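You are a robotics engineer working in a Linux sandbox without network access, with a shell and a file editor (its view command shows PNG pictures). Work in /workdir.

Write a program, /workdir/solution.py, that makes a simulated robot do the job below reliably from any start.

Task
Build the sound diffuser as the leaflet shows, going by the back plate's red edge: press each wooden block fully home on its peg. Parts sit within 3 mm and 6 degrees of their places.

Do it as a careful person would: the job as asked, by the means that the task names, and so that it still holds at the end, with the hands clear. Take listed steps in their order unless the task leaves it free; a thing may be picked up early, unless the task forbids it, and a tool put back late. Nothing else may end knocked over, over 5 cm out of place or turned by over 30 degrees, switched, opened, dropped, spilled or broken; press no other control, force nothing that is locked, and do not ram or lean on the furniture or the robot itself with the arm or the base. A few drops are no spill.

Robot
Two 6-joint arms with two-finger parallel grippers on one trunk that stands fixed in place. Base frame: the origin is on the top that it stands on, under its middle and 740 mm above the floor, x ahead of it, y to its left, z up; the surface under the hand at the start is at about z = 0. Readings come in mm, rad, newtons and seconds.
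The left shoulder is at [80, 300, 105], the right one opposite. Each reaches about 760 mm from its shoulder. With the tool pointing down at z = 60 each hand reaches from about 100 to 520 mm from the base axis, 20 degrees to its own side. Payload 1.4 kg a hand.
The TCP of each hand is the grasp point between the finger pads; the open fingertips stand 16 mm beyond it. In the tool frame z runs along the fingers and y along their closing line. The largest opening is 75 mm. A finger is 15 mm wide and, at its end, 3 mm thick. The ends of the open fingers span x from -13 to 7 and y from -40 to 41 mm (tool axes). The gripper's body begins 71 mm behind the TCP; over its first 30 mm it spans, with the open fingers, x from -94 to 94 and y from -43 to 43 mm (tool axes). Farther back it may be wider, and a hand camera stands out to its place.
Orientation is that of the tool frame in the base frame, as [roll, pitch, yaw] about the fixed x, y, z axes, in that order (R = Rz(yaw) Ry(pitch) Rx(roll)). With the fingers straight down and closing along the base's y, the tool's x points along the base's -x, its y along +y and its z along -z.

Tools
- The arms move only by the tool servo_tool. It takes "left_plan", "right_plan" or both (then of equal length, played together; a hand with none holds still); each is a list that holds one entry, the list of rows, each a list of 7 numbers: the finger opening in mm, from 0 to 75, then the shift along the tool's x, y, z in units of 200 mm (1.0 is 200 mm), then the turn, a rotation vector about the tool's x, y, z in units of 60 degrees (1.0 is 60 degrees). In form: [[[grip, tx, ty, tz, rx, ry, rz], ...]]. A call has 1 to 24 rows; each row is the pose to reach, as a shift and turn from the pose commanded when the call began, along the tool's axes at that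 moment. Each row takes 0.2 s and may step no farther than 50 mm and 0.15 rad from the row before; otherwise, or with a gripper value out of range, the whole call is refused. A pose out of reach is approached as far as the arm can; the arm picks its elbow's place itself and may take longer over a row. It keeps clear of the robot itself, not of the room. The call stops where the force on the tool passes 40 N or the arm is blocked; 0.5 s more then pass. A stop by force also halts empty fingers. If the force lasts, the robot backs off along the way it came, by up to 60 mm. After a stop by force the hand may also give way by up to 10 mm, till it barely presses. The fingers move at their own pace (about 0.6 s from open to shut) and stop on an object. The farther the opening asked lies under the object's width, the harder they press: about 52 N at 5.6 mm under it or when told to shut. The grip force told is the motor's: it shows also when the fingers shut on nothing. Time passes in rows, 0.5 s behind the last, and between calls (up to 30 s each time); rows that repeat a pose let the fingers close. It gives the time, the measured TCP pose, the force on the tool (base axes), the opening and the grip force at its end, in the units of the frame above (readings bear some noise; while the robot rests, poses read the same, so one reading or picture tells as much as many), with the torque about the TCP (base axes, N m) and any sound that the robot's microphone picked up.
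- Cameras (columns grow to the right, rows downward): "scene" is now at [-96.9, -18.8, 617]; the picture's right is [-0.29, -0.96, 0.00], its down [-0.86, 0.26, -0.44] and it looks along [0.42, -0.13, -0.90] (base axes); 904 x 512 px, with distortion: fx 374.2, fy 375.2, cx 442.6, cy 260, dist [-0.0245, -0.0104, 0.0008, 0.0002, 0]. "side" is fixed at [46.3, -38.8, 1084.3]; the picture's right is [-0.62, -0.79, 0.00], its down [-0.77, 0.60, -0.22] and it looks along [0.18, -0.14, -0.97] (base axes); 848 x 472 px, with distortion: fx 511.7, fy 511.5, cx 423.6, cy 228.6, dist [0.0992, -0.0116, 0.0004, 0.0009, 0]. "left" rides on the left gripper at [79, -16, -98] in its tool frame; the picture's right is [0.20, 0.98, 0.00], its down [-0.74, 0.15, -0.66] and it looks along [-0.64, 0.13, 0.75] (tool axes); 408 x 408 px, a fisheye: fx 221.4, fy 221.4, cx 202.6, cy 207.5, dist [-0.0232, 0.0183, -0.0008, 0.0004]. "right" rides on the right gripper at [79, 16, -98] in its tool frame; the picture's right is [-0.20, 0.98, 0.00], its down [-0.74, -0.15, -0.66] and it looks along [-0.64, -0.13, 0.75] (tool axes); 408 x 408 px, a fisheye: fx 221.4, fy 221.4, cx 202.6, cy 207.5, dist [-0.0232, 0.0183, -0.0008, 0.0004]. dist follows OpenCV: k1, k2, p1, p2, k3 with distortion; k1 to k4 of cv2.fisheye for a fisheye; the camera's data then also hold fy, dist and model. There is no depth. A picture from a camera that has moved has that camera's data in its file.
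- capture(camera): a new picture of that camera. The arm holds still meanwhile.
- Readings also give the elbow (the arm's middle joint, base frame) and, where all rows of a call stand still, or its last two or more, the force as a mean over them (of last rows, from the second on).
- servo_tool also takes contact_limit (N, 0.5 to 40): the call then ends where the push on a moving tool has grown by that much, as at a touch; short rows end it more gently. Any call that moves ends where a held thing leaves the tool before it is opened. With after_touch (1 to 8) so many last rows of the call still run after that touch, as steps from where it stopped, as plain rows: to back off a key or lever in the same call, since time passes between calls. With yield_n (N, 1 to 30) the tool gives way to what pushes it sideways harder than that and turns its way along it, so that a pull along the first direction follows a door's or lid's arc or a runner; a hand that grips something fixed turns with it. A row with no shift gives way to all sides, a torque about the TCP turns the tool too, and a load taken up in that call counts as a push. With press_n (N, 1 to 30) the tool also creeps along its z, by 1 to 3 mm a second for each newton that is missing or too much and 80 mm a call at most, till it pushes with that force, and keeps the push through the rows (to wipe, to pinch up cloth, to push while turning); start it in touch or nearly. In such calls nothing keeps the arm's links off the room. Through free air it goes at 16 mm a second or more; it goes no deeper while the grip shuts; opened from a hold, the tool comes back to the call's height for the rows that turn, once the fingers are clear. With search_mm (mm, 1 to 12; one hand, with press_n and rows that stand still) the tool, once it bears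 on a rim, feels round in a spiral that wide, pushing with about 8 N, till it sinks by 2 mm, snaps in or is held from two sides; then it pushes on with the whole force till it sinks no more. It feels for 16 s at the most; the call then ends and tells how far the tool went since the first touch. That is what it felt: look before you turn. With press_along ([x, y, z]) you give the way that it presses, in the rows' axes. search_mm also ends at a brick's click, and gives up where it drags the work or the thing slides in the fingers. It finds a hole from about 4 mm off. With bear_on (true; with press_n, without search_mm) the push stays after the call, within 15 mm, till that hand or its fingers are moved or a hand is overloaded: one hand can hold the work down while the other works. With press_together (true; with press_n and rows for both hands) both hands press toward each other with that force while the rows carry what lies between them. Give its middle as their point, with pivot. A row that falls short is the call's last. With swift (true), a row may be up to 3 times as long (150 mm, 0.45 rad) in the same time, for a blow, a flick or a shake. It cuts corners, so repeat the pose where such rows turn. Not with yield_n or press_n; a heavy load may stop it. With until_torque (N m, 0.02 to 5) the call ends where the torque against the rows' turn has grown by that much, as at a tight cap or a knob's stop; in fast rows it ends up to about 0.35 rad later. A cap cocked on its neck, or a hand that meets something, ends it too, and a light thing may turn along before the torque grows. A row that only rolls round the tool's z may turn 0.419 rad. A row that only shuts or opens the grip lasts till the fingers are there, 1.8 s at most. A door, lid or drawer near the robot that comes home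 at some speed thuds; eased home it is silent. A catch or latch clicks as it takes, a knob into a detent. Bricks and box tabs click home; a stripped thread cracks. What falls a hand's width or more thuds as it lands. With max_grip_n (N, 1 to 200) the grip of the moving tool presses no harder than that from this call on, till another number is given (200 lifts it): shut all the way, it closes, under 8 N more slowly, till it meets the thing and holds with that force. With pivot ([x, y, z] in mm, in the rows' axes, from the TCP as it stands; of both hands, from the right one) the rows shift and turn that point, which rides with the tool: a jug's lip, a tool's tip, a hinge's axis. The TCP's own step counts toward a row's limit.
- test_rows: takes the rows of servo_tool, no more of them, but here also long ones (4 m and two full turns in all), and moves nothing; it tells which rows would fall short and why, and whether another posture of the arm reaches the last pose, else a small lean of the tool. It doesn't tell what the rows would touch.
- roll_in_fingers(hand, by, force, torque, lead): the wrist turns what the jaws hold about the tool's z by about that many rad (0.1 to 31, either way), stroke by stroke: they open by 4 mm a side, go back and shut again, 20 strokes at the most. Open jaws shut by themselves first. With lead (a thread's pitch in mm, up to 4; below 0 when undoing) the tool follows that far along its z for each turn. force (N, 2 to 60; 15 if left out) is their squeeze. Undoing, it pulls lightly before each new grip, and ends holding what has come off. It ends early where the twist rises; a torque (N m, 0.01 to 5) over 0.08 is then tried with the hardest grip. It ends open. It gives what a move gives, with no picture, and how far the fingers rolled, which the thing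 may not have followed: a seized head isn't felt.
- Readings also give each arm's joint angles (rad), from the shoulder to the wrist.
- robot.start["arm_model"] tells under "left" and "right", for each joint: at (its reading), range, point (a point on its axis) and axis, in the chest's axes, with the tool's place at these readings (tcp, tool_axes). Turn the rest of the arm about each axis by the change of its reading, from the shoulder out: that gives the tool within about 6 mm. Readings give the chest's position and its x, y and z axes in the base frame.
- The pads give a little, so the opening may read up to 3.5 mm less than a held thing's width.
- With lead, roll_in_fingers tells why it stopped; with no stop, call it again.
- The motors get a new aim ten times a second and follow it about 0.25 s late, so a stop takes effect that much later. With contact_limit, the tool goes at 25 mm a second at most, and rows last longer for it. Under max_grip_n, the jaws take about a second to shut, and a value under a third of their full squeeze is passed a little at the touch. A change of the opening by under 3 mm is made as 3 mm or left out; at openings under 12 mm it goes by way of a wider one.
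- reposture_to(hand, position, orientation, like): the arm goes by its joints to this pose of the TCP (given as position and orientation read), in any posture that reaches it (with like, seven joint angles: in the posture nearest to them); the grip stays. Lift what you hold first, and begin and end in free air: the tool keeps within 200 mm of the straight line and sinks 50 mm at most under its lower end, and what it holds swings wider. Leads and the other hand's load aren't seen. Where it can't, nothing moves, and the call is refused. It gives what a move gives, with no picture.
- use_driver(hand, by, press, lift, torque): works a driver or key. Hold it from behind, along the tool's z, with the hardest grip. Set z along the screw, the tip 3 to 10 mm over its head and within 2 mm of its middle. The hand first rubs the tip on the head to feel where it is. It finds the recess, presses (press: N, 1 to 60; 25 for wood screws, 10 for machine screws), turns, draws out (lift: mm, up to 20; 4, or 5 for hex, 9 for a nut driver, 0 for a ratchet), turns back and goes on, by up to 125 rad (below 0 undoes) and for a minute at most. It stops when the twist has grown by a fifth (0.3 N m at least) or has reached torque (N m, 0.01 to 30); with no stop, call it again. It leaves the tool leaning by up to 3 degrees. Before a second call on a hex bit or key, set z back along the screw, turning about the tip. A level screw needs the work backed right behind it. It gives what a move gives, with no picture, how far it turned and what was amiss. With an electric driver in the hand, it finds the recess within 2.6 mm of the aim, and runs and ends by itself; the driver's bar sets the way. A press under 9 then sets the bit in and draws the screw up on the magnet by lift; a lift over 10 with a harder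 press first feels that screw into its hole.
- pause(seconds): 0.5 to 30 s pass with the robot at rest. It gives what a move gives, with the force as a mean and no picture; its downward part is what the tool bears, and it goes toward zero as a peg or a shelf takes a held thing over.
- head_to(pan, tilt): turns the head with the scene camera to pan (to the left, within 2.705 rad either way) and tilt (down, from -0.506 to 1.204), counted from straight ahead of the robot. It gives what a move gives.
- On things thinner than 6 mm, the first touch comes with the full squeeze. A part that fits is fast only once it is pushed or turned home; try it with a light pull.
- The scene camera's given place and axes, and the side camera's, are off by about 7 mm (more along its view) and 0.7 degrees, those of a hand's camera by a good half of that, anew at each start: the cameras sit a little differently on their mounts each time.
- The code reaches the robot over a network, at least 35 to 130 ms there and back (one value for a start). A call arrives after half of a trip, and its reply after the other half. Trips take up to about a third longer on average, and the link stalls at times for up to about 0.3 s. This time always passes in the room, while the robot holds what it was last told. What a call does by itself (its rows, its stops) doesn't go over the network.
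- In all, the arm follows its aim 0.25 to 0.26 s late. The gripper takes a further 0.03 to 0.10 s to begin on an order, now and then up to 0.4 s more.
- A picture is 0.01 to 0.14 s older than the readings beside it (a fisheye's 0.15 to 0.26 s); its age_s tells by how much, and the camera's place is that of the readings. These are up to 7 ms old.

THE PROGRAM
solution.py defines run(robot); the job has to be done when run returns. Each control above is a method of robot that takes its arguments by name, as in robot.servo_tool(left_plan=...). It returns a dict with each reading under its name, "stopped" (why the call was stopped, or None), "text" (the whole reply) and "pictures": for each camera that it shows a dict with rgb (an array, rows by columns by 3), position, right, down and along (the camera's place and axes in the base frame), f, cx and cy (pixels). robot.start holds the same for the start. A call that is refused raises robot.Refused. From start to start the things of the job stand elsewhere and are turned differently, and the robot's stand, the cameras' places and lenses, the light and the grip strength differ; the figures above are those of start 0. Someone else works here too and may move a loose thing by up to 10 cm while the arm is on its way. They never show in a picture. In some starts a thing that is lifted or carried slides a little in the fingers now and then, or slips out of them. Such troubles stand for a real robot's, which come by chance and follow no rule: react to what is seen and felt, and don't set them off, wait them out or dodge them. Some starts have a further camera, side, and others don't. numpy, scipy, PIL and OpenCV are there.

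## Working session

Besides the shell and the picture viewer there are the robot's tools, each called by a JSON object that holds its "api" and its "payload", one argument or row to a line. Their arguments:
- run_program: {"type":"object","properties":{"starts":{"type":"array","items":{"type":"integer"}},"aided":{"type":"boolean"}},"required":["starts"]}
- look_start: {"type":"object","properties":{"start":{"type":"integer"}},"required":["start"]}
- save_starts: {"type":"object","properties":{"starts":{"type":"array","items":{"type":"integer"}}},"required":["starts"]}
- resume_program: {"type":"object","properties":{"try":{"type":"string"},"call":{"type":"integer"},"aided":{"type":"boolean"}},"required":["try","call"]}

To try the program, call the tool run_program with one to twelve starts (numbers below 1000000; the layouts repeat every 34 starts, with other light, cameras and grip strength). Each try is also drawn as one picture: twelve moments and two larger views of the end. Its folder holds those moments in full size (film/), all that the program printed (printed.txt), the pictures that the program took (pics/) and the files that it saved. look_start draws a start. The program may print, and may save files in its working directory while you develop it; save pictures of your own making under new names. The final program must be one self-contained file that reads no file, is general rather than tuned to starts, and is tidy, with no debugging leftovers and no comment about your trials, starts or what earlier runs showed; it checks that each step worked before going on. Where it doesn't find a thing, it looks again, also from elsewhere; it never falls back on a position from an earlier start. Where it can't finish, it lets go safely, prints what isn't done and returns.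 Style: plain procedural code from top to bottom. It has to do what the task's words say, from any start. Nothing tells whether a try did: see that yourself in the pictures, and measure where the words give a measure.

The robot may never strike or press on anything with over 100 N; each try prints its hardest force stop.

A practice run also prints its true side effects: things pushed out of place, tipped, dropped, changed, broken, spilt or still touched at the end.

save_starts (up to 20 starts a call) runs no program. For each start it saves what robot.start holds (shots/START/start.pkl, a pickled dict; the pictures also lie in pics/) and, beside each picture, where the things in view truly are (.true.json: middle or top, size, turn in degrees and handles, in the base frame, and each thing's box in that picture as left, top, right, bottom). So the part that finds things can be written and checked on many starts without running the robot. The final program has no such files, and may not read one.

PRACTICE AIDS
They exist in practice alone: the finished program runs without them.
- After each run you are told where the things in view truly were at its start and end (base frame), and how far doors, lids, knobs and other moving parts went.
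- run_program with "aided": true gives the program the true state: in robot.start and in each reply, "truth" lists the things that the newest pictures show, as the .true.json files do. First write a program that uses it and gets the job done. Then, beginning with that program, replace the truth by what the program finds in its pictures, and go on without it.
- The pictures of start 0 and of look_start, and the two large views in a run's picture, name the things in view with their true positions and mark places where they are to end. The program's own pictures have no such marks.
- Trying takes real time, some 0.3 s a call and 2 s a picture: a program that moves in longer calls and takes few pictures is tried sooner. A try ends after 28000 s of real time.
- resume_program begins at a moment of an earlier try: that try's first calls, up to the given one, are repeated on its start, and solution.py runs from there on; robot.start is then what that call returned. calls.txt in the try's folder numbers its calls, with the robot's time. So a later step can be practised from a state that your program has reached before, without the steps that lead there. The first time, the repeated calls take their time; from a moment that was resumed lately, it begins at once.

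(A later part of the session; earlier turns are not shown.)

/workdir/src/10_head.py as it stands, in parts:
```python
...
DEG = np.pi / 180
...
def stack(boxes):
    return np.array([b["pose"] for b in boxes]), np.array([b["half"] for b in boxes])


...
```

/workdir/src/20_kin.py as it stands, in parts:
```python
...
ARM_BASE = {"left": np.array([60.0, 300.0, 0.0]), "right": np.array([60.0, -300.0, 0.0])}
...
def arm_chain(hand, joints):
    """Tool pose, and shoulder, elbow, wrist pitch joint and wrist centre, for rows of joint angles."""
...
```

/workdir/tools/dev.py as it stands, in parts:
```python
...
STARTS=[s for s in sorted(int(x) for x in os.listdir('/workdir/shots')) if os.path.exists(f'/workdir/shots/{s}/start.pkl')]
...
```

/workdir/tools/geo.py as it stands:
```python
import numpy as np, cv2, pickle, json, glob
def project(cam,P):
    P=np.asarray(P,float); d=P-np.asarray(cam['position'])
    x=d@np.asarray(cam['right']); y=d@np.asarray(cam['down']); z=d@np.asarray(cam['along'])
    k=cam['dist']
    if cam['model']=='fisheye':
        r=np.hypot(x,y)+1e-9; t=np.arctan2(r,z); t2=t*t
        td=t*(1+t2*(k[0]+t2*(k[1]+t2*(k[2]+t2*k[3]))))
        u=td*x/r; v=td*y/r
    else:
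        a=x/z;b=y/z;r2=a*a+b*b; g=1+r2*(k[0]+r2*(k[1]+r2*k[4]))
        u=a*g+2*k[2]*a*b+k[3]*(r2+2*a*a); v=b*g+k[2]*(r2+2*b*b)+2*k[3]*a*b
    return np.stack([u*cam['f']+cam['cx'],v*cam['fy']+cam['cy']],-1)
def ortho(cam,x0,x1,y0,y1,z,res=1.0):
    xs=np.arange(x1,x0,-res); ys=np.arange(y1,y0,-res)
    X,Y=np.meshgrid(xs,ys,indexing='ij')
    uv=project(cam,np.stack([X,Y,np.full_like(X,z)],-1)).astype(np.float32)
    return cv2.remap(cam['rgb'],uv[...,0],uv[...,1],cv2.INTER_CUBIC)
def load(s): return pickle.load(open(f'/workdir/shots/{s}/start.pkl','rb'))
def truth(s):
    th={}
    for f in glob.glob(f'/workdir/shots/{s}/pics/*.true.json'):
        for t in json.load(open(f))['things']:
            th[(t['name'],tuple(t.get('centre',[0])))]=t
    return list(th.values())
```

```bash
cd /workdir && cat src/40_arm.py && cat tools/dev.py
```

```text
# ---------------------------------------------------------------- moving an arm

# An arm's errors: joint offsets, sag, wind-up under the motors' push, camera mount, base shift.
ERROR_MEAN = np.r_[np.zeros(12), np.full(6, 0.25), np.zeros(8)]
ERROR_SIGMA = np.r_[np.full(6, 2.0 * DEG), np.array([0.01, 1, 1, 1.5, 1.5, 1]) * DEG, np.full(6, 0.2),
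                    np.full(3, 2.5), np.full(3, 0.4 * DEG), np.full(2, 8.0)]
ERROR_WANDER = np.array([0.2, 0.3, 0.3, 0.6, 0.6, 0.6]) * DEG
FRICTION = np.array([0.3, 0.6, 0.6, 0.7, 0.7, 0.55]) * DEG


def read_pose(reply, hand):
    return frame(Rotation.from_euler("xyz", reply[hand + "_orientation"]).as_matrix(), reply[hand + "_position"])


def make_arm(start, hand):
    read = read_pose(start, hand)
    return {"hand": hand, "aim": read, "read": read, "grip": 75.0, "width": start[hand + "_width"],
            "mount": inv(read) @ make_view(start["pictures"][hand])["pose"], "held": None, "white": None,
            "errors": ERROR_MEAN.copy(), "cov": np.diag(ERROR_SIGMA ** 2)}


def take_readings(job, reply):
    for arm in job["arms"].values():
        read = read_pose(reply, arm["hand"])
        moved = np.abs(ik(arm["hand"], read) - ik(arm["hand"], arm["read"]))
        arm["cov"][:6, :6] += np.diag(ERROR_WANDER ** 2 * np.minimum(moved.sum() / 2 + moved * 5, 1))
        arm["read"], arm["width"] = read, reply[arm["hand"] + "_width"]
        arm["force"] = np.array(reply[arm["hand"] + "_contact_force"])
    return reply


def motor_push(arm):
    """How far the joints' aims lie beyond their readings."""
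    return ik(arm["hand"], arm["aim"]) - ik(arm["hand"], arm["read"])


def joint_errors(arm, joints, push, errors):
    weight = jacobian(arm["hand"], joints, shift((-44, 0, -70)))[2] / (300, 300, 300, 150, 100, 100)
    return errors[:6] + errors[6:12] * weight - errors[12:18] * push


def true_joints(arm, errors=None):
    joints = ik(arm["hand"], arm["read"])
    push = np.clip(motor_push(arm), -3 * DEG, 3 * DEG)
    return joints + joint_errors(arm, joints, push, arm["errors"] if errors is None else errors)


def base_shift(arm):
    return shift(np.r_[arm["errors"][24:], 0])


def true_tool(arm):
    return base_shift(arm) @ fk(arm["hand"], true_joints(arm))


def true_mount(arm):
    return nudge(arm["mount"], arm["errors"][18:24])


def joints_for(arm, tool):
    return ik(arm["hand"], inv(base_shift(arm)) @ tool)


def camera_guess(arm):
    """Where the hand's camera should be, and how that depends on the arm's errors."""
    def camera(errors):
        return (shift(np.r_[errors[24:], 0]) @ fk(arm["hand"], true_joints(arm, errors))
                @ nudge(arm["mount"], errors[18:24]))
    pose = camera(arm["errors"])
    steps = np.diag(ERROR_SIGMA * 0.01)
    return pose, np.array([offset(camera(arm["errors"] + s), pose) / s.sum() for s in steps]).T


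def learn_errors(arm, slopes, miss, noise):
    """One step of a Kalman filter on the arm's errors."""
    gain = arm["cov"] @ slopes.T @ np.linalg.inv(slopes @ arm["cov"] @ slopes.T + noise)
    arm["errors"] = arm["errors"] + gain @ miss
    arm["cov"] = arm["cov"] - gain @ slopes @ arm["cov"]


def aims_along(arm, path):
    """The poses to command so that the joints follow a path in spite of errors and friction."""
    here, push, aims = true_joints(arm), np.clip(motor_push(arm), -2 * DEG, 2 * DEG), []
    for joints in path:
        step = joints - here
        way = np.sign(step) * (np.abs(step) > 0.12 * DEG)
        eager = np.where(np.abs(step) > 2 * DEG, 1.2 * FRICTION, np.maximum(FRICTION, way * push))
        push, here = np.where(way != 0, way * eager, push), np.where(way != 0, joints, here)
        aim = here - joint_errors(arm, here, push, arm["errors"]) + push
        aims.append(fk(arm["hand"], np.clip(aim, JOINT_RANGE[:, 0], JOINT_RANGE[:, 1])))
    return aims


def between(start, end, stride, angle):
    """Poses along the straight way between two poses, without the first."""
    step = offset(end, start)
    count = int(max(np.linalg.norm(step[:3]) / stride, np.linalg.norm(step[3:]) / angle)) + 1
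    return [nudge(start, step * (i + 1) / count) for i in range(count)]


def play(job, arm, aims, **options):
    """Send poses to the arm as rows. Returns the last reply."""
    poses = [arm["aim"]]
    for aim in aims:
        poses += between(poses[-1], aim, 48, 0.145)
    for first in range(1, len(poses), 24):
        steps = [inv(arm["aim"]) @ pose for pose in poses[first:first + 24]]
        rows = [[float(arm["grip"])] + (s[:3, 3] / 200).tolist() + (rotvec(s[:3, :3]) / (60 * DEG)).tolist()
                for s in steps]
        reply = job["robot"].servo_tool(**{arm["hand"] + "_plan": [rows]}, **options)
        arm["aim"] = arm["aim"] @ steps[-1]
        take_readings(job, reply)
        if reply["stopped"]:
            arm["aim"] = arm["read"]
            break
    return reply


def glide(job, arm, tool, stride=20.0, rest=2, **options):
    """Move the tool in a straight line, and wait for some rows."""
    path = joints_for(arm, np.array(between(true_tool(arm), tool, stride, 0.1) + [tool] * rest))
    return play(job, arm, aims_along(arm, path), **options)


def settle(job, arm, tool, tolerance):
    """Correct the tool's pose by the readings."""
    for _ in range(4):
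        miss = offset(tool, true_tool(arm))
        if np.linalg.norm(miss[:3]) < tolerance and np.linalg.norm(miss[3:]) < tolerance * 0.6 * DEG:
            break
        glide(job, arm, tool)


def set_grip(job, arm, width):
    arm["grip"] = width
    return play(job, arm, [arm["aim"]])
import sys,glob,pickle,json,os,time
sys.path.insert(0,'/workdir/tools')
import numpy as np
np.set_printoptions(suppress=True,linewidth=200,precision=2)
for _f in sorted(glob.glob('/workdir/src/[0-9]*.py')): exec(compile(open(_f).read(),_f,'exec'))
from geo import load, truth
STARTS=[s for s in sorted(int(x) for x in os.listdir('/workdir/shots')) if os.path.exists(f'/workdir/shots/{s}/start.pkl')]
def plate_y(s): return {11:-60,22:-110,27:-110}.get(s%34,-160)
def tpose(t):
    R=rot([0,0,np.radians(t['yaw'])])
    if t['tilt']>45: R=R@rot([0,np.pi/2,0])
    return frame(R,t['centre'])
def tblocks(tr): return [make_block(t['name'].split()[0],tpose(t)) for t in tr if 'block' in t['name']]
def rpose(r,h): return frame(Rotation.from_euler('xyz',r[h+'_orientation']).as_matrix(),r[h+'_position'])
PAL=np.array([(120,220,240),(0,120,255),(160,160,0),(40,60,130),(0,0,255),(255,170,170),(70,70,70),(0,160,0)],float)
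def labels(v): return np.clip(v['material']@PAL*(0.5+0.5*v['usable'][...,None]),0,255).astype(np.uint8)
def draw(v,boxes,others=[],k=2,col=(0,255,0),im=None,gain=1.0):
    if im is None: im=cv2.resize(np.clip(gain*v['rgb'][...,::-1]*(0.6+0.4*v['usable'][...,None]),0,255).astype(np.uint8),None,fx=k,fy=k,interpolation=cv2.INTER_CUBIC)
    if boxes:
        e=visible_edges(v,boxes,others)
        for p in e['pixels'][e['seen']]: cv2.circle(im,(int((p[0]+.5)*k*16-8),int((p[1]+.5)*k*16-8)),8,col,-1,cv2.LINE_AA,4)
    return im
def grid(ims,cols,path='/workdir/v/a.png'):
    h=max(i.shape[0] for i in ims); w=max(i.shape[1] for i in ims); M=np.zeros((h*((len(ims)+cols-1)//cols),w*cols,3),np.uint8)
    for k,i in enumerate(ims): M[k//cols*h:k//cols*h+i.shape[0],k%cols*w:k%cols*w+i.shape[1]]=i
    cv2.imwrite(path,M)
```

```bash
cd /workdir && cat exp/base2.py exp/e4.py
```

```text
import time, pickle
np.set_printoptions(suppress=True,linewidth=200,precision=1)
LOG=[]
class Spy:
    def __init__(s,robot): s.r=robot; s.start=robot.start; s.Refused=robot.Refused; s.tag=''; s.job=None; LOG.append(dict(robot.start,call='start',tag='',kw={}))
    def __getattr__(s,name):
        def f(**kw):
            t=time.time(); r=getattr(s.r,name)(**kw)
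            e=dict(r); e.update(call=name,kw=kw,tag=s.tag,real=time.time()-t)
            if s.job: e['aim']={h:a['aim'].copy() for h,a in s.job['arms'].items()}
            LOG.append(e); return r
        return f
def save(): pickle.dump(LOG,open('log.pkl','wb'))
def tpose(t):
    R=rot([0,0,np.radians(t['yaw'])])
    if t['tilt']>45: R=R@rot([0,np.pi/2,0])
    return frame(R,t['centre'])
def tblocks(tr): return [make_block(t['name'].split()[0],tpose(t)) for t in tr if 'block' in t['name']]
def fmt(o): return np.r_[o[:3],o[3:]/DEG]
def show(arm,tag=''):
    e=[x for x in LOG if 't' in x][-1]
    print(tag,'t',e['t'],'true',true_tool(arm)[:3,3],'read-aim',fmt(offset(arm['read'],arm['aim'])),'push',motor_push(arm)/DEG,'F',arm['force'],'w',arm['width'],'real %.1f'%e['real'],e['stopped'] or '')
def jgo(job,arm,tool,hold=3):
    q0=true_joints(arm); q=joints_for(arm,tool); assert joint_room(q)>0.02,q
    n=1
    while True:
        Q=q0+np.linspace(0,1,n+1)[:,None]*(q-q0); P=fk(arm['hand'],Q)
        if max(max(np.linalg.norm(o[:3])/38,np.linalg.norm(o[3:])/0.12) for o in [offset(b,a) for a,b in zip(P[:-1],P[1:])])<=1: break
        n+=1
    return play(job,arm,aims_along(arm,list(Q[1:])+[q]*hold))
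FINGER=np.array([(6,0,16),(-8,0,16),(6,3,16),(6,24,-58),(6,24,-75),(6,0,-75),(-56,0,-70),(-56,24,-70)],float)
def hand_view(job,arm):
    r=job['robot'].capture(camera=arm['hand']); v=make_view(r['pictures'][arm['hand']]); job['truth']=r.get('truth')
    arm['read']=v['pose']@inv(arm['mount'])
    v['pose']=true_mount(arm)
    blot(v,corners(span_box('',np.eye(4),(-60,-60,-150),(8,60,-66))),5)
    return v
def locate(job,arm,boxes):
    v=hand_view(job,arm)
    if arm['held'] is not None:
        read_colours(v,arm['white'])
        b=arm['held']; b['cov']=spread(5,(3,6,3))
        fit([v],[b],[],(6,4,2.5,1.5)); blot(v,corners(b),3)
    for s in (1,-1): blot(v,(FINGER+(0,arm['width']/2,0))*(1,s,1),5)
    guess,slopes=camera_guess(arm); v['pose']=guess; v['cov']=slopes@arm['cov']@slopes.T*2+spread(1,0.2)
    w=board_colour(v,job['plate'],boxes)
    if w is not None: arm['white']=w
    read_colours(v,arm['white']); aim_view(v,boxes,[],6); cov=fit([v],boxes,[],(5,3,2,1.5))[0]
    miss=offset(v['pose'],guess)
    learn_errors(arm,slopes,miss,cov+spread(0.2,0.05))
    print('  look: miss',fmt(miss),'sd',fmt(np.sqrt(np.diag(cov))),'support %.2f'%(sum(b['support']*b['shown'] for b in boxes)/sum(b['shown'] for b in boxes)),
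          '' if arm['held'] is None else ('held',arm['held']['pose'][:3,3],rotvec(arm['held']['pose'][:3,:3]@np.diag([-1.,1,-1]))/DEG,'%.2f'%arm['held']['support']))
    return v
STIFF=np.array([80,80,80,10,10,10.])*1000
def run(robot):
    robot=Spy(robot); job={'robot':robot,'arms':{h:make_arm(robot.start,h) for h in HANDS},'plate':shift([295.3,-159.7,0])}; robot.job=job
    take_readings(job,robot.start)
    arm=job['arms']['right']; TB=tblocks(robot.start['truth']); PB=plate_boxes(job['plate'],CELLS)
    def repost(P):
        r=robot.reposture_to(hand='right',position=P[:3,3].tolist(),orientation=Rotation.from_matrix(P[:3,:3]).as_euler('xyz').tolist()); arm['aim']=P; take_readings(job,r); show(arm,'repost')
    def extra(r):
        known=('t:','left_','right_','chest','head pan','right joints','left joints')
        x=[l for l in r['text'].split('\n') if not l.startswith(known)]
        if x: print('   TEXT',x)
    try:
        jgo(job,arm,frame(tool_axes(0,20*DEG),[220,-480,190]),0)
        jgo(job,arm,frame(tool_axes(0,20*DEG),[330,-260,180])); show(arm); locate(job,arm,PB+TB)
        for kind,xy,yaw,cell in (('beige',(398,-329),-14,(2,1)),('brown',(270,-407),-4,(0,2))):
            b=min(TB,key=lambda b:np.linalg.norm(b['pose'][:2,3]-xy)); L=LENGTH[kind]
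            G=frame(tool_axes(yaw*DEG,12*DEG),b['pose'][:3,3]+(0,0,L/2-4))
            up=lambda P,z: frame(P[:3,:3],np.r_[P[:2,3],z])
            jgo(job,arm,frame(tool_axes(yaw*DEG,22*DEG),np.r_[G[:2,3],175]),0); glide(job,arm,shift([0,0,40])@G); show(arm); locate(job,arm,PB+TB)
            glide(job,arm,G); show(arm,'at grasp'); print(G[:3,3])
            set_grip(job,arm,0); show(arm,'shut')
            TB=[x for x in TB if x is not b]
            B=frame(rot(yaw*DEG*EZ),b['pose'][:3,3]); held=inv(true_tool(arm))@B; held[1,3]=0
            arm['held']=make_block(kind,held); locate(job,arm,PB+TB)
            seat=job['plate']@shift(np.r_[PEG_XY[cell],PLATE_TOP+L/2])
            def where(tag):
                v=locate(job,arm,PB+TB); X=v['pose']@inv(true_mount(arm))@arm['held']['pose']@shift([0,0,-L/2])
                print(tag,'foot-seat',fmt(offset(X,seat@shift([0,0,-L/2]))),[(t['centre'],t['yaw'],t['tilt'],t['foot_top_z']) for t in job['truth'] if kind in t['name'] and np.linalg.norm(np.array(t['centre'])[:2]-seat[:2,3])<20])
            def goal(dx,dy,dz,yaw): return nudge(seat,np.array([dx,dy,dz,0,0,yaw*DEG]))@inv(arm['held']['pose'])
            def bear(aim0,n,rows=5):
                q=ik('right',aim0); J=jacobian('right',q,arm['held']['pose']@shift([0,0,-L/2]))
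                r=play(job,arm,[fk('right',q-J[2]*n/STIFF)]*rows); show(arm,'bear %d'%n); print('    mean',r.get('right_mean force'),r['right_moment'],'w',r['right_width']); extra(r)
            if kind=='beige': glide(job,arm,up(G,150),rest=0); jgo(job,arm,goal(0,0,80,0),0)
            else: glide(job,arm,up(G,160),rest=0); jgo(job,arm,goal(-60,-60,40,0),0); jgo(job,arm,goal(0,0,40,0),0)
            glide(job,arm,goal(0,0,25,0)); show(arm); where('hover')
            for dx,dy,yaw,mode in ((0,0,0,'bear'),(3.5,0,0,'search'),(0,3.5,0,'search'),(0,0,0,'final')):
                print('=== trial',kind,dx,dy,yaw,mode); robot.tag='trial'
                for k in range(3):
                    settle(job,arm,goal(dx,dy,15-k,yaw),0.7); show(arm); where('a')
                if mode=='search':
                    r=robot.servo_tool(right_plan=[[[0,0,0,0,0,0,0]]*4],press_n=15,search_mm=5,press_along=(arm['aim'][:3,:3].T@-EZ).tolist()); take_readings(job,r); show(arm,'search'); extra(r); where('s')
                    repost(shift([0,0,30])@arm['read']); glide(job,arm,goal(0,0,20,0)); show(arm); where('e')
                    continue
                glide(job,arm,goal(dx,dy,0,yaw),stride=3); show(arm,'down'); extra(LOG[-1]); where('c')
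                aim0=arm['aim']
                for n in ((5,10,20,30,36,42,10,0,-4,-8,-12,-18,-25) if mode=='bear' else (10,25,10,0)):
                    bear(aim0,n)
                    if n in (10,42,-8,-25): where('d')
                    if n<0 and (arm['read'][2,3]-aim0[2,3])>14: break
                if mode=='bear': glide(job,arm,goal(0,0,20,0)); show(arm); where('e')
            set_grip(job,arm,56); TB.append(make_block(kind,seat)); PB=plate_boxes(job['plate'],[c for c in CELLS if c!=cell]); arm['held']=None
            glide(job,arm,shift([0,0,35])@true_tool(arm)); locate(job,arm,PB+TB); print([t for t in job['truth'] if kind in t['name'] and np.linalg.norm(np.array(t['centre'])[:2]-seat[:2,3])<20])
            glide(job,arm,frame(tool_axes(0,22*DEG),np.r_[seat[:2,3],175]),rest=0); set_grip(job,arm,75)
    finally: save()
```

View /workdir/start0/pics/000_scene.png

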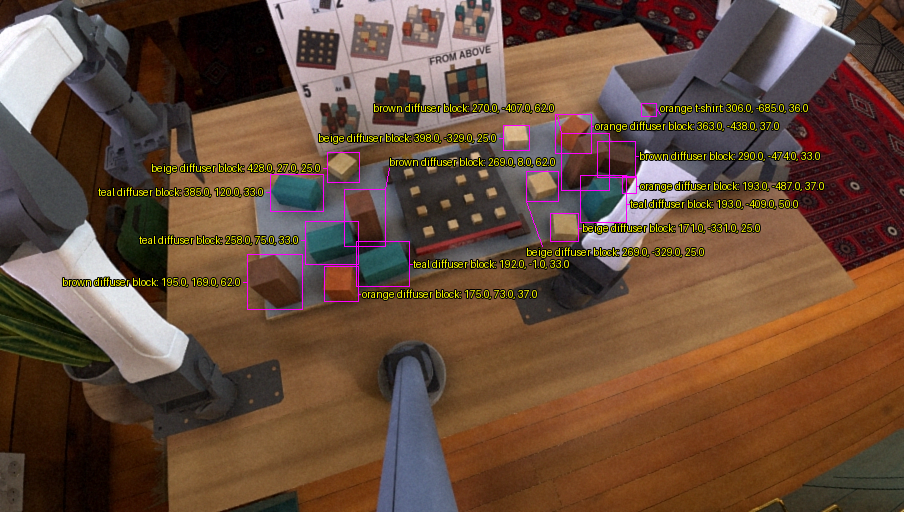

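```bash
cd /workdir && cat tools/geo.py && python3 -c "
import json
t=json.load(open('shots/1/pics/'+[f for f in __import__('os').listdir('shots/1/pics') if 'scene' in f and 'true' in f][0]))
print(type(t))
for x in (t if isinstance(t,list) else t['things']): print(x)
" | cut -c1-330; ls shots/1/pics
```

```text
import numpy as np, cv2, pickle, json, glob
def project(cam,P):
    P=np.asarray(P,float); d=P-np.asarray(cam['position'])
    x=d@np.asarray(cam['right']); y=d@np.asarray(cam['down']); z=d@np.asarray(cam['along'])
    k=cam['dist']
    if cam['model']=='fisheye':
        r=np.hypot(x,y)+1e-9; t=np.arctan2(r,z); t2=t*t
        td=t*(1+t2*(k[0]+t2*(k[1]+t2*(k[2]+t2*k[3]))))
        u=td*x/r; v=td*y/r
    else:
        a=x/z;b=y/z;r2=a*a+b*b; g=1+r2*(k[0]+r2*(k[1]+r2*k[4]))
        u=a*g+2*k[2]*a*b+k[3]*(r2+2*a*a); v=b*g+k[2]*(r2+2*b*b)+2*k[3]*a*b
    return np.stack([u*cam['f']+cam['cx'],v*cam['fy']+cam['cy']],-1)
def ortho(cam,x0,x1,y0,y1,z,res=1.0):
    xs=np.arange(x1,x0,-res); ys=np.arange(y1,y0,-res)
    X,Y=np.meshgrid(xs,ys,indexing='ij')
    uv=project(cam,np.stack([X,Y,np.full_like(X,z)],-1)).astype(np.float32)
    return cv2.remap(cam['rgb'],uv[...,0],uv[...,1],cv2.INTER_CUBIC)
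def load(s): return pickle.load(open(f'/workdir/shots/{s}/start.pkl','rb'))
def truth(s):
    th={}
    for f in glob.glob(f'/workdir/shots/{s}/pics/*.true.json'):
        for t in json.load(open(f))['things']:
            th[(t['name'],tuple(t.get('centre',[0])))]=t
    return list(th.values())
<class 'dict'>
{'name': 'orange diffuser block', 'centre': [369.0, -395.0, 37.0], 'size': [42.0, 42.0, 50.0], 'yaw': -99.0, 'tilt': 0, 'foot_top_z': [12.0, 62.0], 'box': [459, 101, 488, 140]}
{'name': 'brown diffuser block', 'centre': [282.0, 48.0, 33.0], 'size': [42.0, 42.0, 100.0], 'yaw': 177.0, 'tilt': 90, 'foot_top_z': [12.0, 54.0], 'box': [246, 227, 298, 298]}
{'name': 'beige diffuser block', 'centre': [269.0, -329.0, 25.0], 'size': [42.0, 42.0, 25.0], 'yaw': -88.0, 'tilt': 0, 'foot_top_z': [12.0, 37.0], 'box': [456, 158, 490, 191]}
{'name': 'teal diffuser block', 'centre': [180.0, 10.0, 33.0], 'size': [42.0, 42.0, 75.0], 'yaw': 113.0, 'tilt': 90, 'foot_top_z': [12.0, 54.0], 'box': [288, 278, 348, 325]}
{'name': 'teal diffuser block', 'centre': [258.0, 131.0, 33.0], 'size': [42.0, 42.0, 75.0], 'yaw': -27.0, 'tilt': 90, 'foot_top_z': [12.0, 54.0], 'box': [203, 270, 248, 326]}
{'name': 'beige diffuser block', 'centre': [197.0, -327.0, 25.0], 'size': [42.0, 42.0, 25.0], 'yaw': -92.0, 'tilt': 0, 'foot_top_z': [12.0, 37.0], 'box': [477, 186, 500, 220]}
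{'name': 'brown diffuser block', 'centre': [232.0, -423.0, 33.0], 'size': [42.0, 42.0, 100.0], 'yaw': 147.0, 'tilt': 90, 'foot_top_z': [12.0, 54.0]}
{'name': 'orange diffuser block', 'centre': [179.0, 76.0, 37.0], 'size': [42.0, 42.0, 50.0], 'yaw': 150.0, 'tilt': 0, 'foot_top_z': [12.0, 62.0], 'box': [254, 303, 297, 341]}
{'name': 'brown diffuser block', 'centre': [330.0, -486.0, 33.0], 'size': [42.0, 42.0, 100.0], 'yaw': 2.0, 'tilt': 90, 'foot_top_z': [12.0, 54.0], 'box': [542, 114, 550, 138]}
{'name': 'orange diffuser block', 'centre': [193.0, -487.0, 37.0], 'size': [42.0, 42.0, 50.0], 'yaw': -89.0, 'tilt': 0, 'foot_top_z': [12.0, 62.0], 'box': [549, 141, 589, 184]}
{'name': 'beige diffuser block', 'centre': [372.0, 19.0, 25.0], 'size': [42.0, 42.0, 25.0], 'yaw': 62.0, 'tilt': 0, 'foot_top_z': [12.0, 37.0], 'box': [256, 202, 287, 231]}
{'name': 'beige diffuser block', 'centre': [425.0, -325.0, 25.0], 'size': [42.0, 42.0, 25.0], 'yaw': 93.0, 'tilt': 0, 'foot_top_z': [12.0, 37.0], 'box': [413, 106, 443, 136]}
{'name': 'teal diffuser block', 'centre': [417.0, 142.0, 33.0], 'size': [42.0, 42.0, 75.0], 'yaw': 58.0, 'tilt': 90, 'foot_top_z': [12.0, 54.0], 'box': [162, 199, 221, 254]}
{'name': 'brown diffuser block', 'centre': [195.0, 169.0, 62.0], 'size': [42.0, 42.0, 100.0], 'yaw': -88.0, 'tilt': 0, 'foot_top_z': [12.0, 112.0], 'box': [165, 309, 240, 368]}
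{'name': 'teal diffuser block', 'centre': [146.0, -407.0, 29.0], 'size': [42.0, 42.0, 75.0], 'yaw': 180.0, 'tilt': 85, 'foot_top_z': [0.0, 59.0], 'box': [548, 183, 576, 215]}
{'name': 'diffuser leaflet', 'centre': [577.0, -228.0, 133.0], 'size': [420.0, 193.0, 265.0], 'yaw': -91.0, 'tilt': 0, 'foot_top_z': [0.0, 265.0], 'box': [175, -31, 461, 173]}
000_left.json
000_left.png
000_left.true.json
000_right.json
000_right.png
000_right.true.json
000_scene.json
000_scene.png
000_scene.true.json
000_side.json
000_side.png
000_side.true.json
```

```bash
cd /workdir && cat exp/e5.py && cat > /tmp/p.py <<'E'
exec(open('/workdir/tools/dev.py').read())
import collections,re
D=pickle.load(open('runs/008_start0/probe.pkl','rb'))
print(len(D)); print(collections.Counter(re.sub(r'[-\d.]+','#',d[2])[:200] for d in D).most_common(8))
for s in STARTS:
    for t in truth(s):
        if 'block' in t['name'] and (t['tilt'] not in (0,90) or t['centre'][0]<150 or t['centre'][0]>435 or t['centre'][1]>215): print(s,t['name'][:6],t['centre'],t['yaw'],t['tilt'],t['foot_top_z'])
E
python3 /tmp/p.py
```

```text
def run(robot):
    robot=Spy(robot); job={'robot':robot,'arms':{h:make_arm(robot.start,h) for h in HANDS}}; robot.job=job
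    take_readings(job,robot.start); arm=job['arms']['right']; out=[]
    rng=np.random.default_rng(1)
    try:
        jgo(job,arm,frame(tool_axes(0,20*DEG),[220,-480,190]),0)
        jgo(job,arm,frame(tool_axes(20*DEG,20*DEG),[280,-230,190])); set_grip(job,arm,60)
        t0=time.time()
        while len(out)<900 and time.time()-t0<420:
            if rng.random()<0.8:
                a=rng.uniform(-70,100)*DEG; r=rng.uniform(60,240); p=np.r_[ARM_BASE['right'][:2]+r*np.array([np.cos(a),np.sin(a)]),rng.uniform(25,230)]
            else: p=np.array([rng.uniform(40,170),rng.uniform(-150,40),rng.uniform(25,230)])
            P=frame(tool_axes(rng.uniform(-180,180)*DEG,rng.uniform(-45,60)*DEG),p); q=ik('right',P)
            if joint_room(q)<0.02: continue
            s=inv(arm['aim'])@P
            row=[60.]+(s[:3,3]/200).tolist()+(rotvec(s[:3,:3])/(60*DEG)).tolist()
            try: r=robot.r.test_rows(right_plan=[[row]]); out.append((P,q,r['text']))
            except Exception as e: print(e); break
        for o in out[:6]: print(o[0][:3,3],o[2][:600])
    finally: pickle.dump(out,open('probe.pkl','wb'))
900
[('every row is in reach', 650), ("right hand would fall short: row # (row #: the arm would meet the robot's body; short by # mm and # rad; no clear posture reaches the last pose from here; it does with the tool turned by [#, #, #] rad", 118), ("right hand would fall short: row # (row #: the arm would meet the robot's body; short by # mm and # rad; no clear posture reaches the last pose from here)", 88), ('right hand would fall short: row # (row #: joint # at its end (# is at the shoulder); short by # mm and # rad; another posture of the arm reaches the last pose)', 25), ("right hand would fall short: row # (row #: the arm would meet the robot's body; short by # mm and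 # rad; another posture of the arm reaches the last pose)", 11), ('right hand would fall short: row # (row #: joint # at its end (# is at the shoulder); short by # mm and # rad; no clear posture reaches the last pose from here; it does with the tool turned by [#, #, ', 5), ('right hand would fall short: row # (row #: joint # at its end (# is at the shoulder); short by # mm and # rad; no clear posture reaches the last pose from here)', 2), ('right hand would fall short: row # (row #: joint #, # at its end (# is at the shoulder); short by # mm and # rad; no clear posture reaches the last pose from here; it does with the tool turned by [#, ', 1)]
1 teal d [146.0, -407.0, 29.0] 180.0 85 [0.0, 59.0]
2 orange [105.0, 97.0, 21.0] -87.0 90 [0.0, 42.0]
3 beige  [150.0, -272.0, 21.0] 101.0 24 [0.0, 43.0]
7 teal d [145.0, -2.0, 30.0] -180.0 83 [0.0, 59.0]
8 teal d [148.0, -27.0, 31.0] -180.0 76 [0.0, 61.0]
9 teal d [151.0, 21.0, 31.0] 180.0 98 [0.0, 62.0]
9 brown  [137.0, 177.0, 29.0] 180.0 96 [0.0, 58.0]
10 beige  [439.0, -372.0, 22.0] -142.0 20 [0.0, 44.0]
11 beige  [154.0, -240.0, 23.0] 49.0 22 [0.0, 46.0]
11 brown  [178.0, 257.0, 33.0] 109.0 90 [12.0, 54.0]
11 teal d [150.0, -320.0, 31.0] -180.0 83 [0.0, 61.0]
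12 teal d [112.0, 9.0, 21.0] -178.0 90 [0.0, 42.0]
13 brown  [139.0, 156.0, 30.0] 180.0 82 [0.0, 59.0]
15 orange [111.0, -490.0, 21.0] 111.0 90 [0.0, 42.0]
16 orange [123.0, -505.0, 21.0] -65.0 90 [0.0, 42.0]
17 orange [122.0, -462.0, 21.0] 160.0 90 [0.0, 42.0]
21 teal d [148.0, -398.0, 30.0] -180.0 97 [0.0, 61.0]
22 brown  [195.0, 219.0, 62.0] -88.0 0 [12.0, 112.0]
23 beige  [445.0, 19.0, 19.0] 90.0 22 [0.0, 39.0]
25 teal d [119.0, -99.0, 21.0] 170.0 90 [0.0, 42.0]
25 orange [123.0, -491.0, 21.0] 24.0 90 [0.0, 42.0]
27 orange [149.0, 154.0, 34.0] -64.0 24 [0.0, 69.0]
27 brown  [195.0, 219.0, 62.0] -88.0 0 [12.0, 112.0]
28 beige  [437.0, -351.0, 23.0] 68.0 24 [0.0, 45.0]
28 teal d [451.0, 101.0, 29.0] 0.0 97 [0.0, 58.0]
30 orange [121.0, -495.0, 21.0] 22.0 90 [0.0, 42.0]
30 teal d [448.0, 68.0, 29.0] 0.0 84 [0.0, 58.0]
32 beige  [442.0, -347.0, 21.0] 5.0 24 [0.0, 41.0]
33 teal d [152.0, 20.0, 31.0] -180.0 75 [0.0, 63.0]
```

```bash
cd /workdir && cat > src/25_room.py <<'E'
# ---------------------------------------------------------------- keeping clear of things

# Balls that fill the gripper, as x, y, z and radius in the tool frame; a finger's y counts from its pad.
FINGER_BALLS = np.array([(x, r - 0.5, z, r) for z, r, xs in (
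    (14, 2.0, (-9, -2, 5)), (5, 3.5, (-11, -3, 4)), (-6, 4.5, (-17, -7, 3)), (-20, 7.0, (-23, -11, 1)),
    (-37, 10.0, (-31, -17, -2)), (-56, 13.0, (-39, -22, -5)), (-74, 14.0, (-44, -24, -5))) for x in xs])
BODY_BALLS = np.array([(x, y, -83, 19) for x in (-78, -55, -32, -8) for y in (-27, 0, 27)]
                      + [(-44, 0, -112, 34), (-44, 0, -140, 34), (-44, 0, -166, 38)])
CAMERA_BALLS = np.array([(79, 16, -98, 22), (52, 16, -104, 15), (24, 16, -104, 15)])


def hand_balls(hand, width):
    finger = FINGER_BALLS + (0, width / 2, 0, 0)
    camera = CAMERA_BALLS * (1, 1 if hand == "right" else -1, 1, 1)
    return np.vstack([finger, finger * (1, -1, 1, 1), BODY_BALLS, camera])


def segment_distance(points, start, end):
    way, reach = (end - start)[..., None, :], points - start[..., None, :]
    part = np.clip((reach * way).sum(-1) / (way * way).sum(-1), 0, 1)
    return np.linalg.norm(reach - part[..., None] * way, axis=-1)
E
cat > /tmp/p.py <<'E'
exec(open('/workdir/tools/dev.py').read())
D=[d for d in pickle.load(open('runs/008_start0/probe.pkl','rb')) if 'at its end' not in d[2]]
bad=np.array(['body' in d[2] for d in D]); Q=np.array([d[1] for d in D])
T,(sh,el,pi,wr)=arm_chain('right',Q); B=hand_balls('right',60)
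P=np.einsum('nij,kj->nki',T[:,:3,:3],B[:,:3])+T[:,None,:3,3]; R=B[:,3]
up=(segment_distance(P,sh,el)-R).min(1)
b0=np.tile(ARM_BASE['right'],(len(Q),1)); ba=(segment_distance(P,b0,b0+(0,0,105))-R).min(1)
for name,v in (('up',up),('base',ba)):
    for lo in range(30,110,5):
        m=(v>=lo)&(v<lo+5)&((ba>85) if name=='up' else (up>75)); print(name,lo,m.sum(),bad[m].sum())
m=(up>68)&(ba>75)
fore=np.stack([el+(pi-el)*t for t in (0.3,0.55,0.8,1)]+[(pi+wr)/2],1)
PA=np.concatenate([P,fore],1); RA=np.r_[R,[35]*5]
z=np.zeros((len(Q),3))
for top in ((0,0,105),(0,0,300),(0,0,600),(-97,-19,617),(-50,0,600)):
    v=(segment_distance(PA,z,z+top)-RA).min(1)
    print(top,[(lo,int(((v>=lo)&(v<lo+10)&m).sum()),int(((v>=lo)&(v<lo+10)&m&bad).sum())) for lo in range(-10,120,10)],(m&bad&(v>=120)).sum())
v=(segment_distance(PA,z,z+(0,0,600))-RA); 
for i in np.nonzero(m&bad&(v.min(1)>60))[0]: print(D[i][0][:3,3],Q[i]/DEG,'up %.0f ba %.0f pole %.0f'%(up[i],ba[i],v[i].min()),PA[i,v[i].argmin()],D[i][2][75:110])
E
python3 /tmp/p.py
```

```text
up 30 0 0
up 35 4 1
up 40 1 0
up 45 4 0
up 50 4 0
up 55 8 0
up 60 8 2
up 65 9 1
up 70 28 3
up 75 25 3
up 80 27 1
up 85 31 2
up 90 32 1
up 95 30 1
up 100 28 0
up 105 28 1
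base 30 0 0
base 35 0 0
base 40 0 0
base 45 0 0
base 50 0 0
base 55 0 0
base 60 0 0
base 65 0 0
base 70 0 0
base 75 0 0
base 80 0 0
base 85 2 0
base 90 7 1
base 95 21 0
base 100 16 1
base 105 27 1
(0, 0, 105) [(-10, 3, 3), (0, 6, 6), (10, 4, 2), (20, 8, 8), (30, 11, 5), (40, 12, 4), (50, 20, 5), (60, 13, 1), (70, 25, 3), (80, 17, 2), (90, 23, 1), (100, 22, 2), (110, 25, 0)] 2
(0, 0, 300) [(-10, 11, 9), (0, 9, 3), (10, 11, 4), (20, 20, 9), (30, 13, 2), (40, 15, 1), (50, 18, 1), (60, 25, 0), (70, 25, 2), (80, 17, 1), (90, 19, 1), (100, 25, 2), (110, 19, 0)] 2
(0, 0, 600) [(-10, 11, 9), (0, 9, 3), (10, 11, 4), (20, 20, 9), (30, 14, 2), (40, 14, 1), (50, 19, 1), (60, 24, 0), (70, 25, 2), (80, 17, 1), (90, 20, 1), (100, 24, 2), (110, 19, 0)] 2
(-97, -19, 617) [(-10, 7, 7), (0, 5, 4), (10, 6, 5), (20, 13, 6), (30, 9, 4), (40, 16, 5), (50, 14, 1), (60, 20, 1), (70, 23, 1), (80, 22, 1), (90, 22, 1), (100, 26, 2), (110, 14, 0)] 2
(-50, 0, 600) [(-10, 5, 5), (0, 4, 1), (10, 10, 6), (20, 14, 7), (30, 14, 3), (40, 12, 3), (50, 15, 1), (60, 25, 1), (70, 21, 1), (80, 22, 1), (90, 24, 1), (100, 19, 2), (110, 15, 0)] 2
[  45.43 -150.96   32.71] [ 88.05 -25.89 144.55  61.32  -8.33  89.88] up 71 ba 91 pole 101 [  41.04 -107.29  106.65] ody; short by 67.0 mm and 0.105 rad
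[  97.78 -171.24   69.43] [116.99  -2.22 135.77  74.18 -23.92 -37.64] up 70 ba 89 pole 71 [-43.79 -96.22 243.6 ] ody; short by 13.0 mm and 0.157 rad
[  82.4  -143.98   27.49] [ 32.98 -10.03 151.06  54.04  30.77  62.26] up 73 ba 85 pole 127 [  82.17 -124.66  152.9 ] ody; short by 23.0 mm and 0.105 rad
[  52.35 -142.92   26.58] [112.66 -37.12 153.56  48.77 -31.58  63.24] up 69 ba 86 pole 102 [  45.28 -111.7   139.18] ody; short by 26.0 mm and 0.052 rad
[  66.08 -112.26   27.1 ] [124.74 -25.77 155.89  46.2  -25.91 -98.37] up 79 ba 92 pole 89 [  15.91 -100.43   75.17] ody; short by 122.0 mm and 1.169 ra
[ 99.12 -74.64  30.01] [ 59.39 -29.99 157.01  20.16  39.19 -44.42] up 111 ba 110 pole 95 [ 63.58 -73.49  27.72] ody; short by 121.0 mm and 0.733 ra
[ 155.02 -475.42   61.36] [-104.58  -10.65  145.2    55.22   38.11   74.39] up 98 ba 116 pole 304 [  50.88 -335.07  325.81] ody; short by 139.0 mm and 1.292 ra
[  96.96 -156.89   34.18] [ 97.72 -13.29 139.97  59.8   -7.74 -49.83] up 82 ba 102 pole 73 [ 33.84 -85.59 102.24] ody; short by 18.0 mm and 0.175 rad
```

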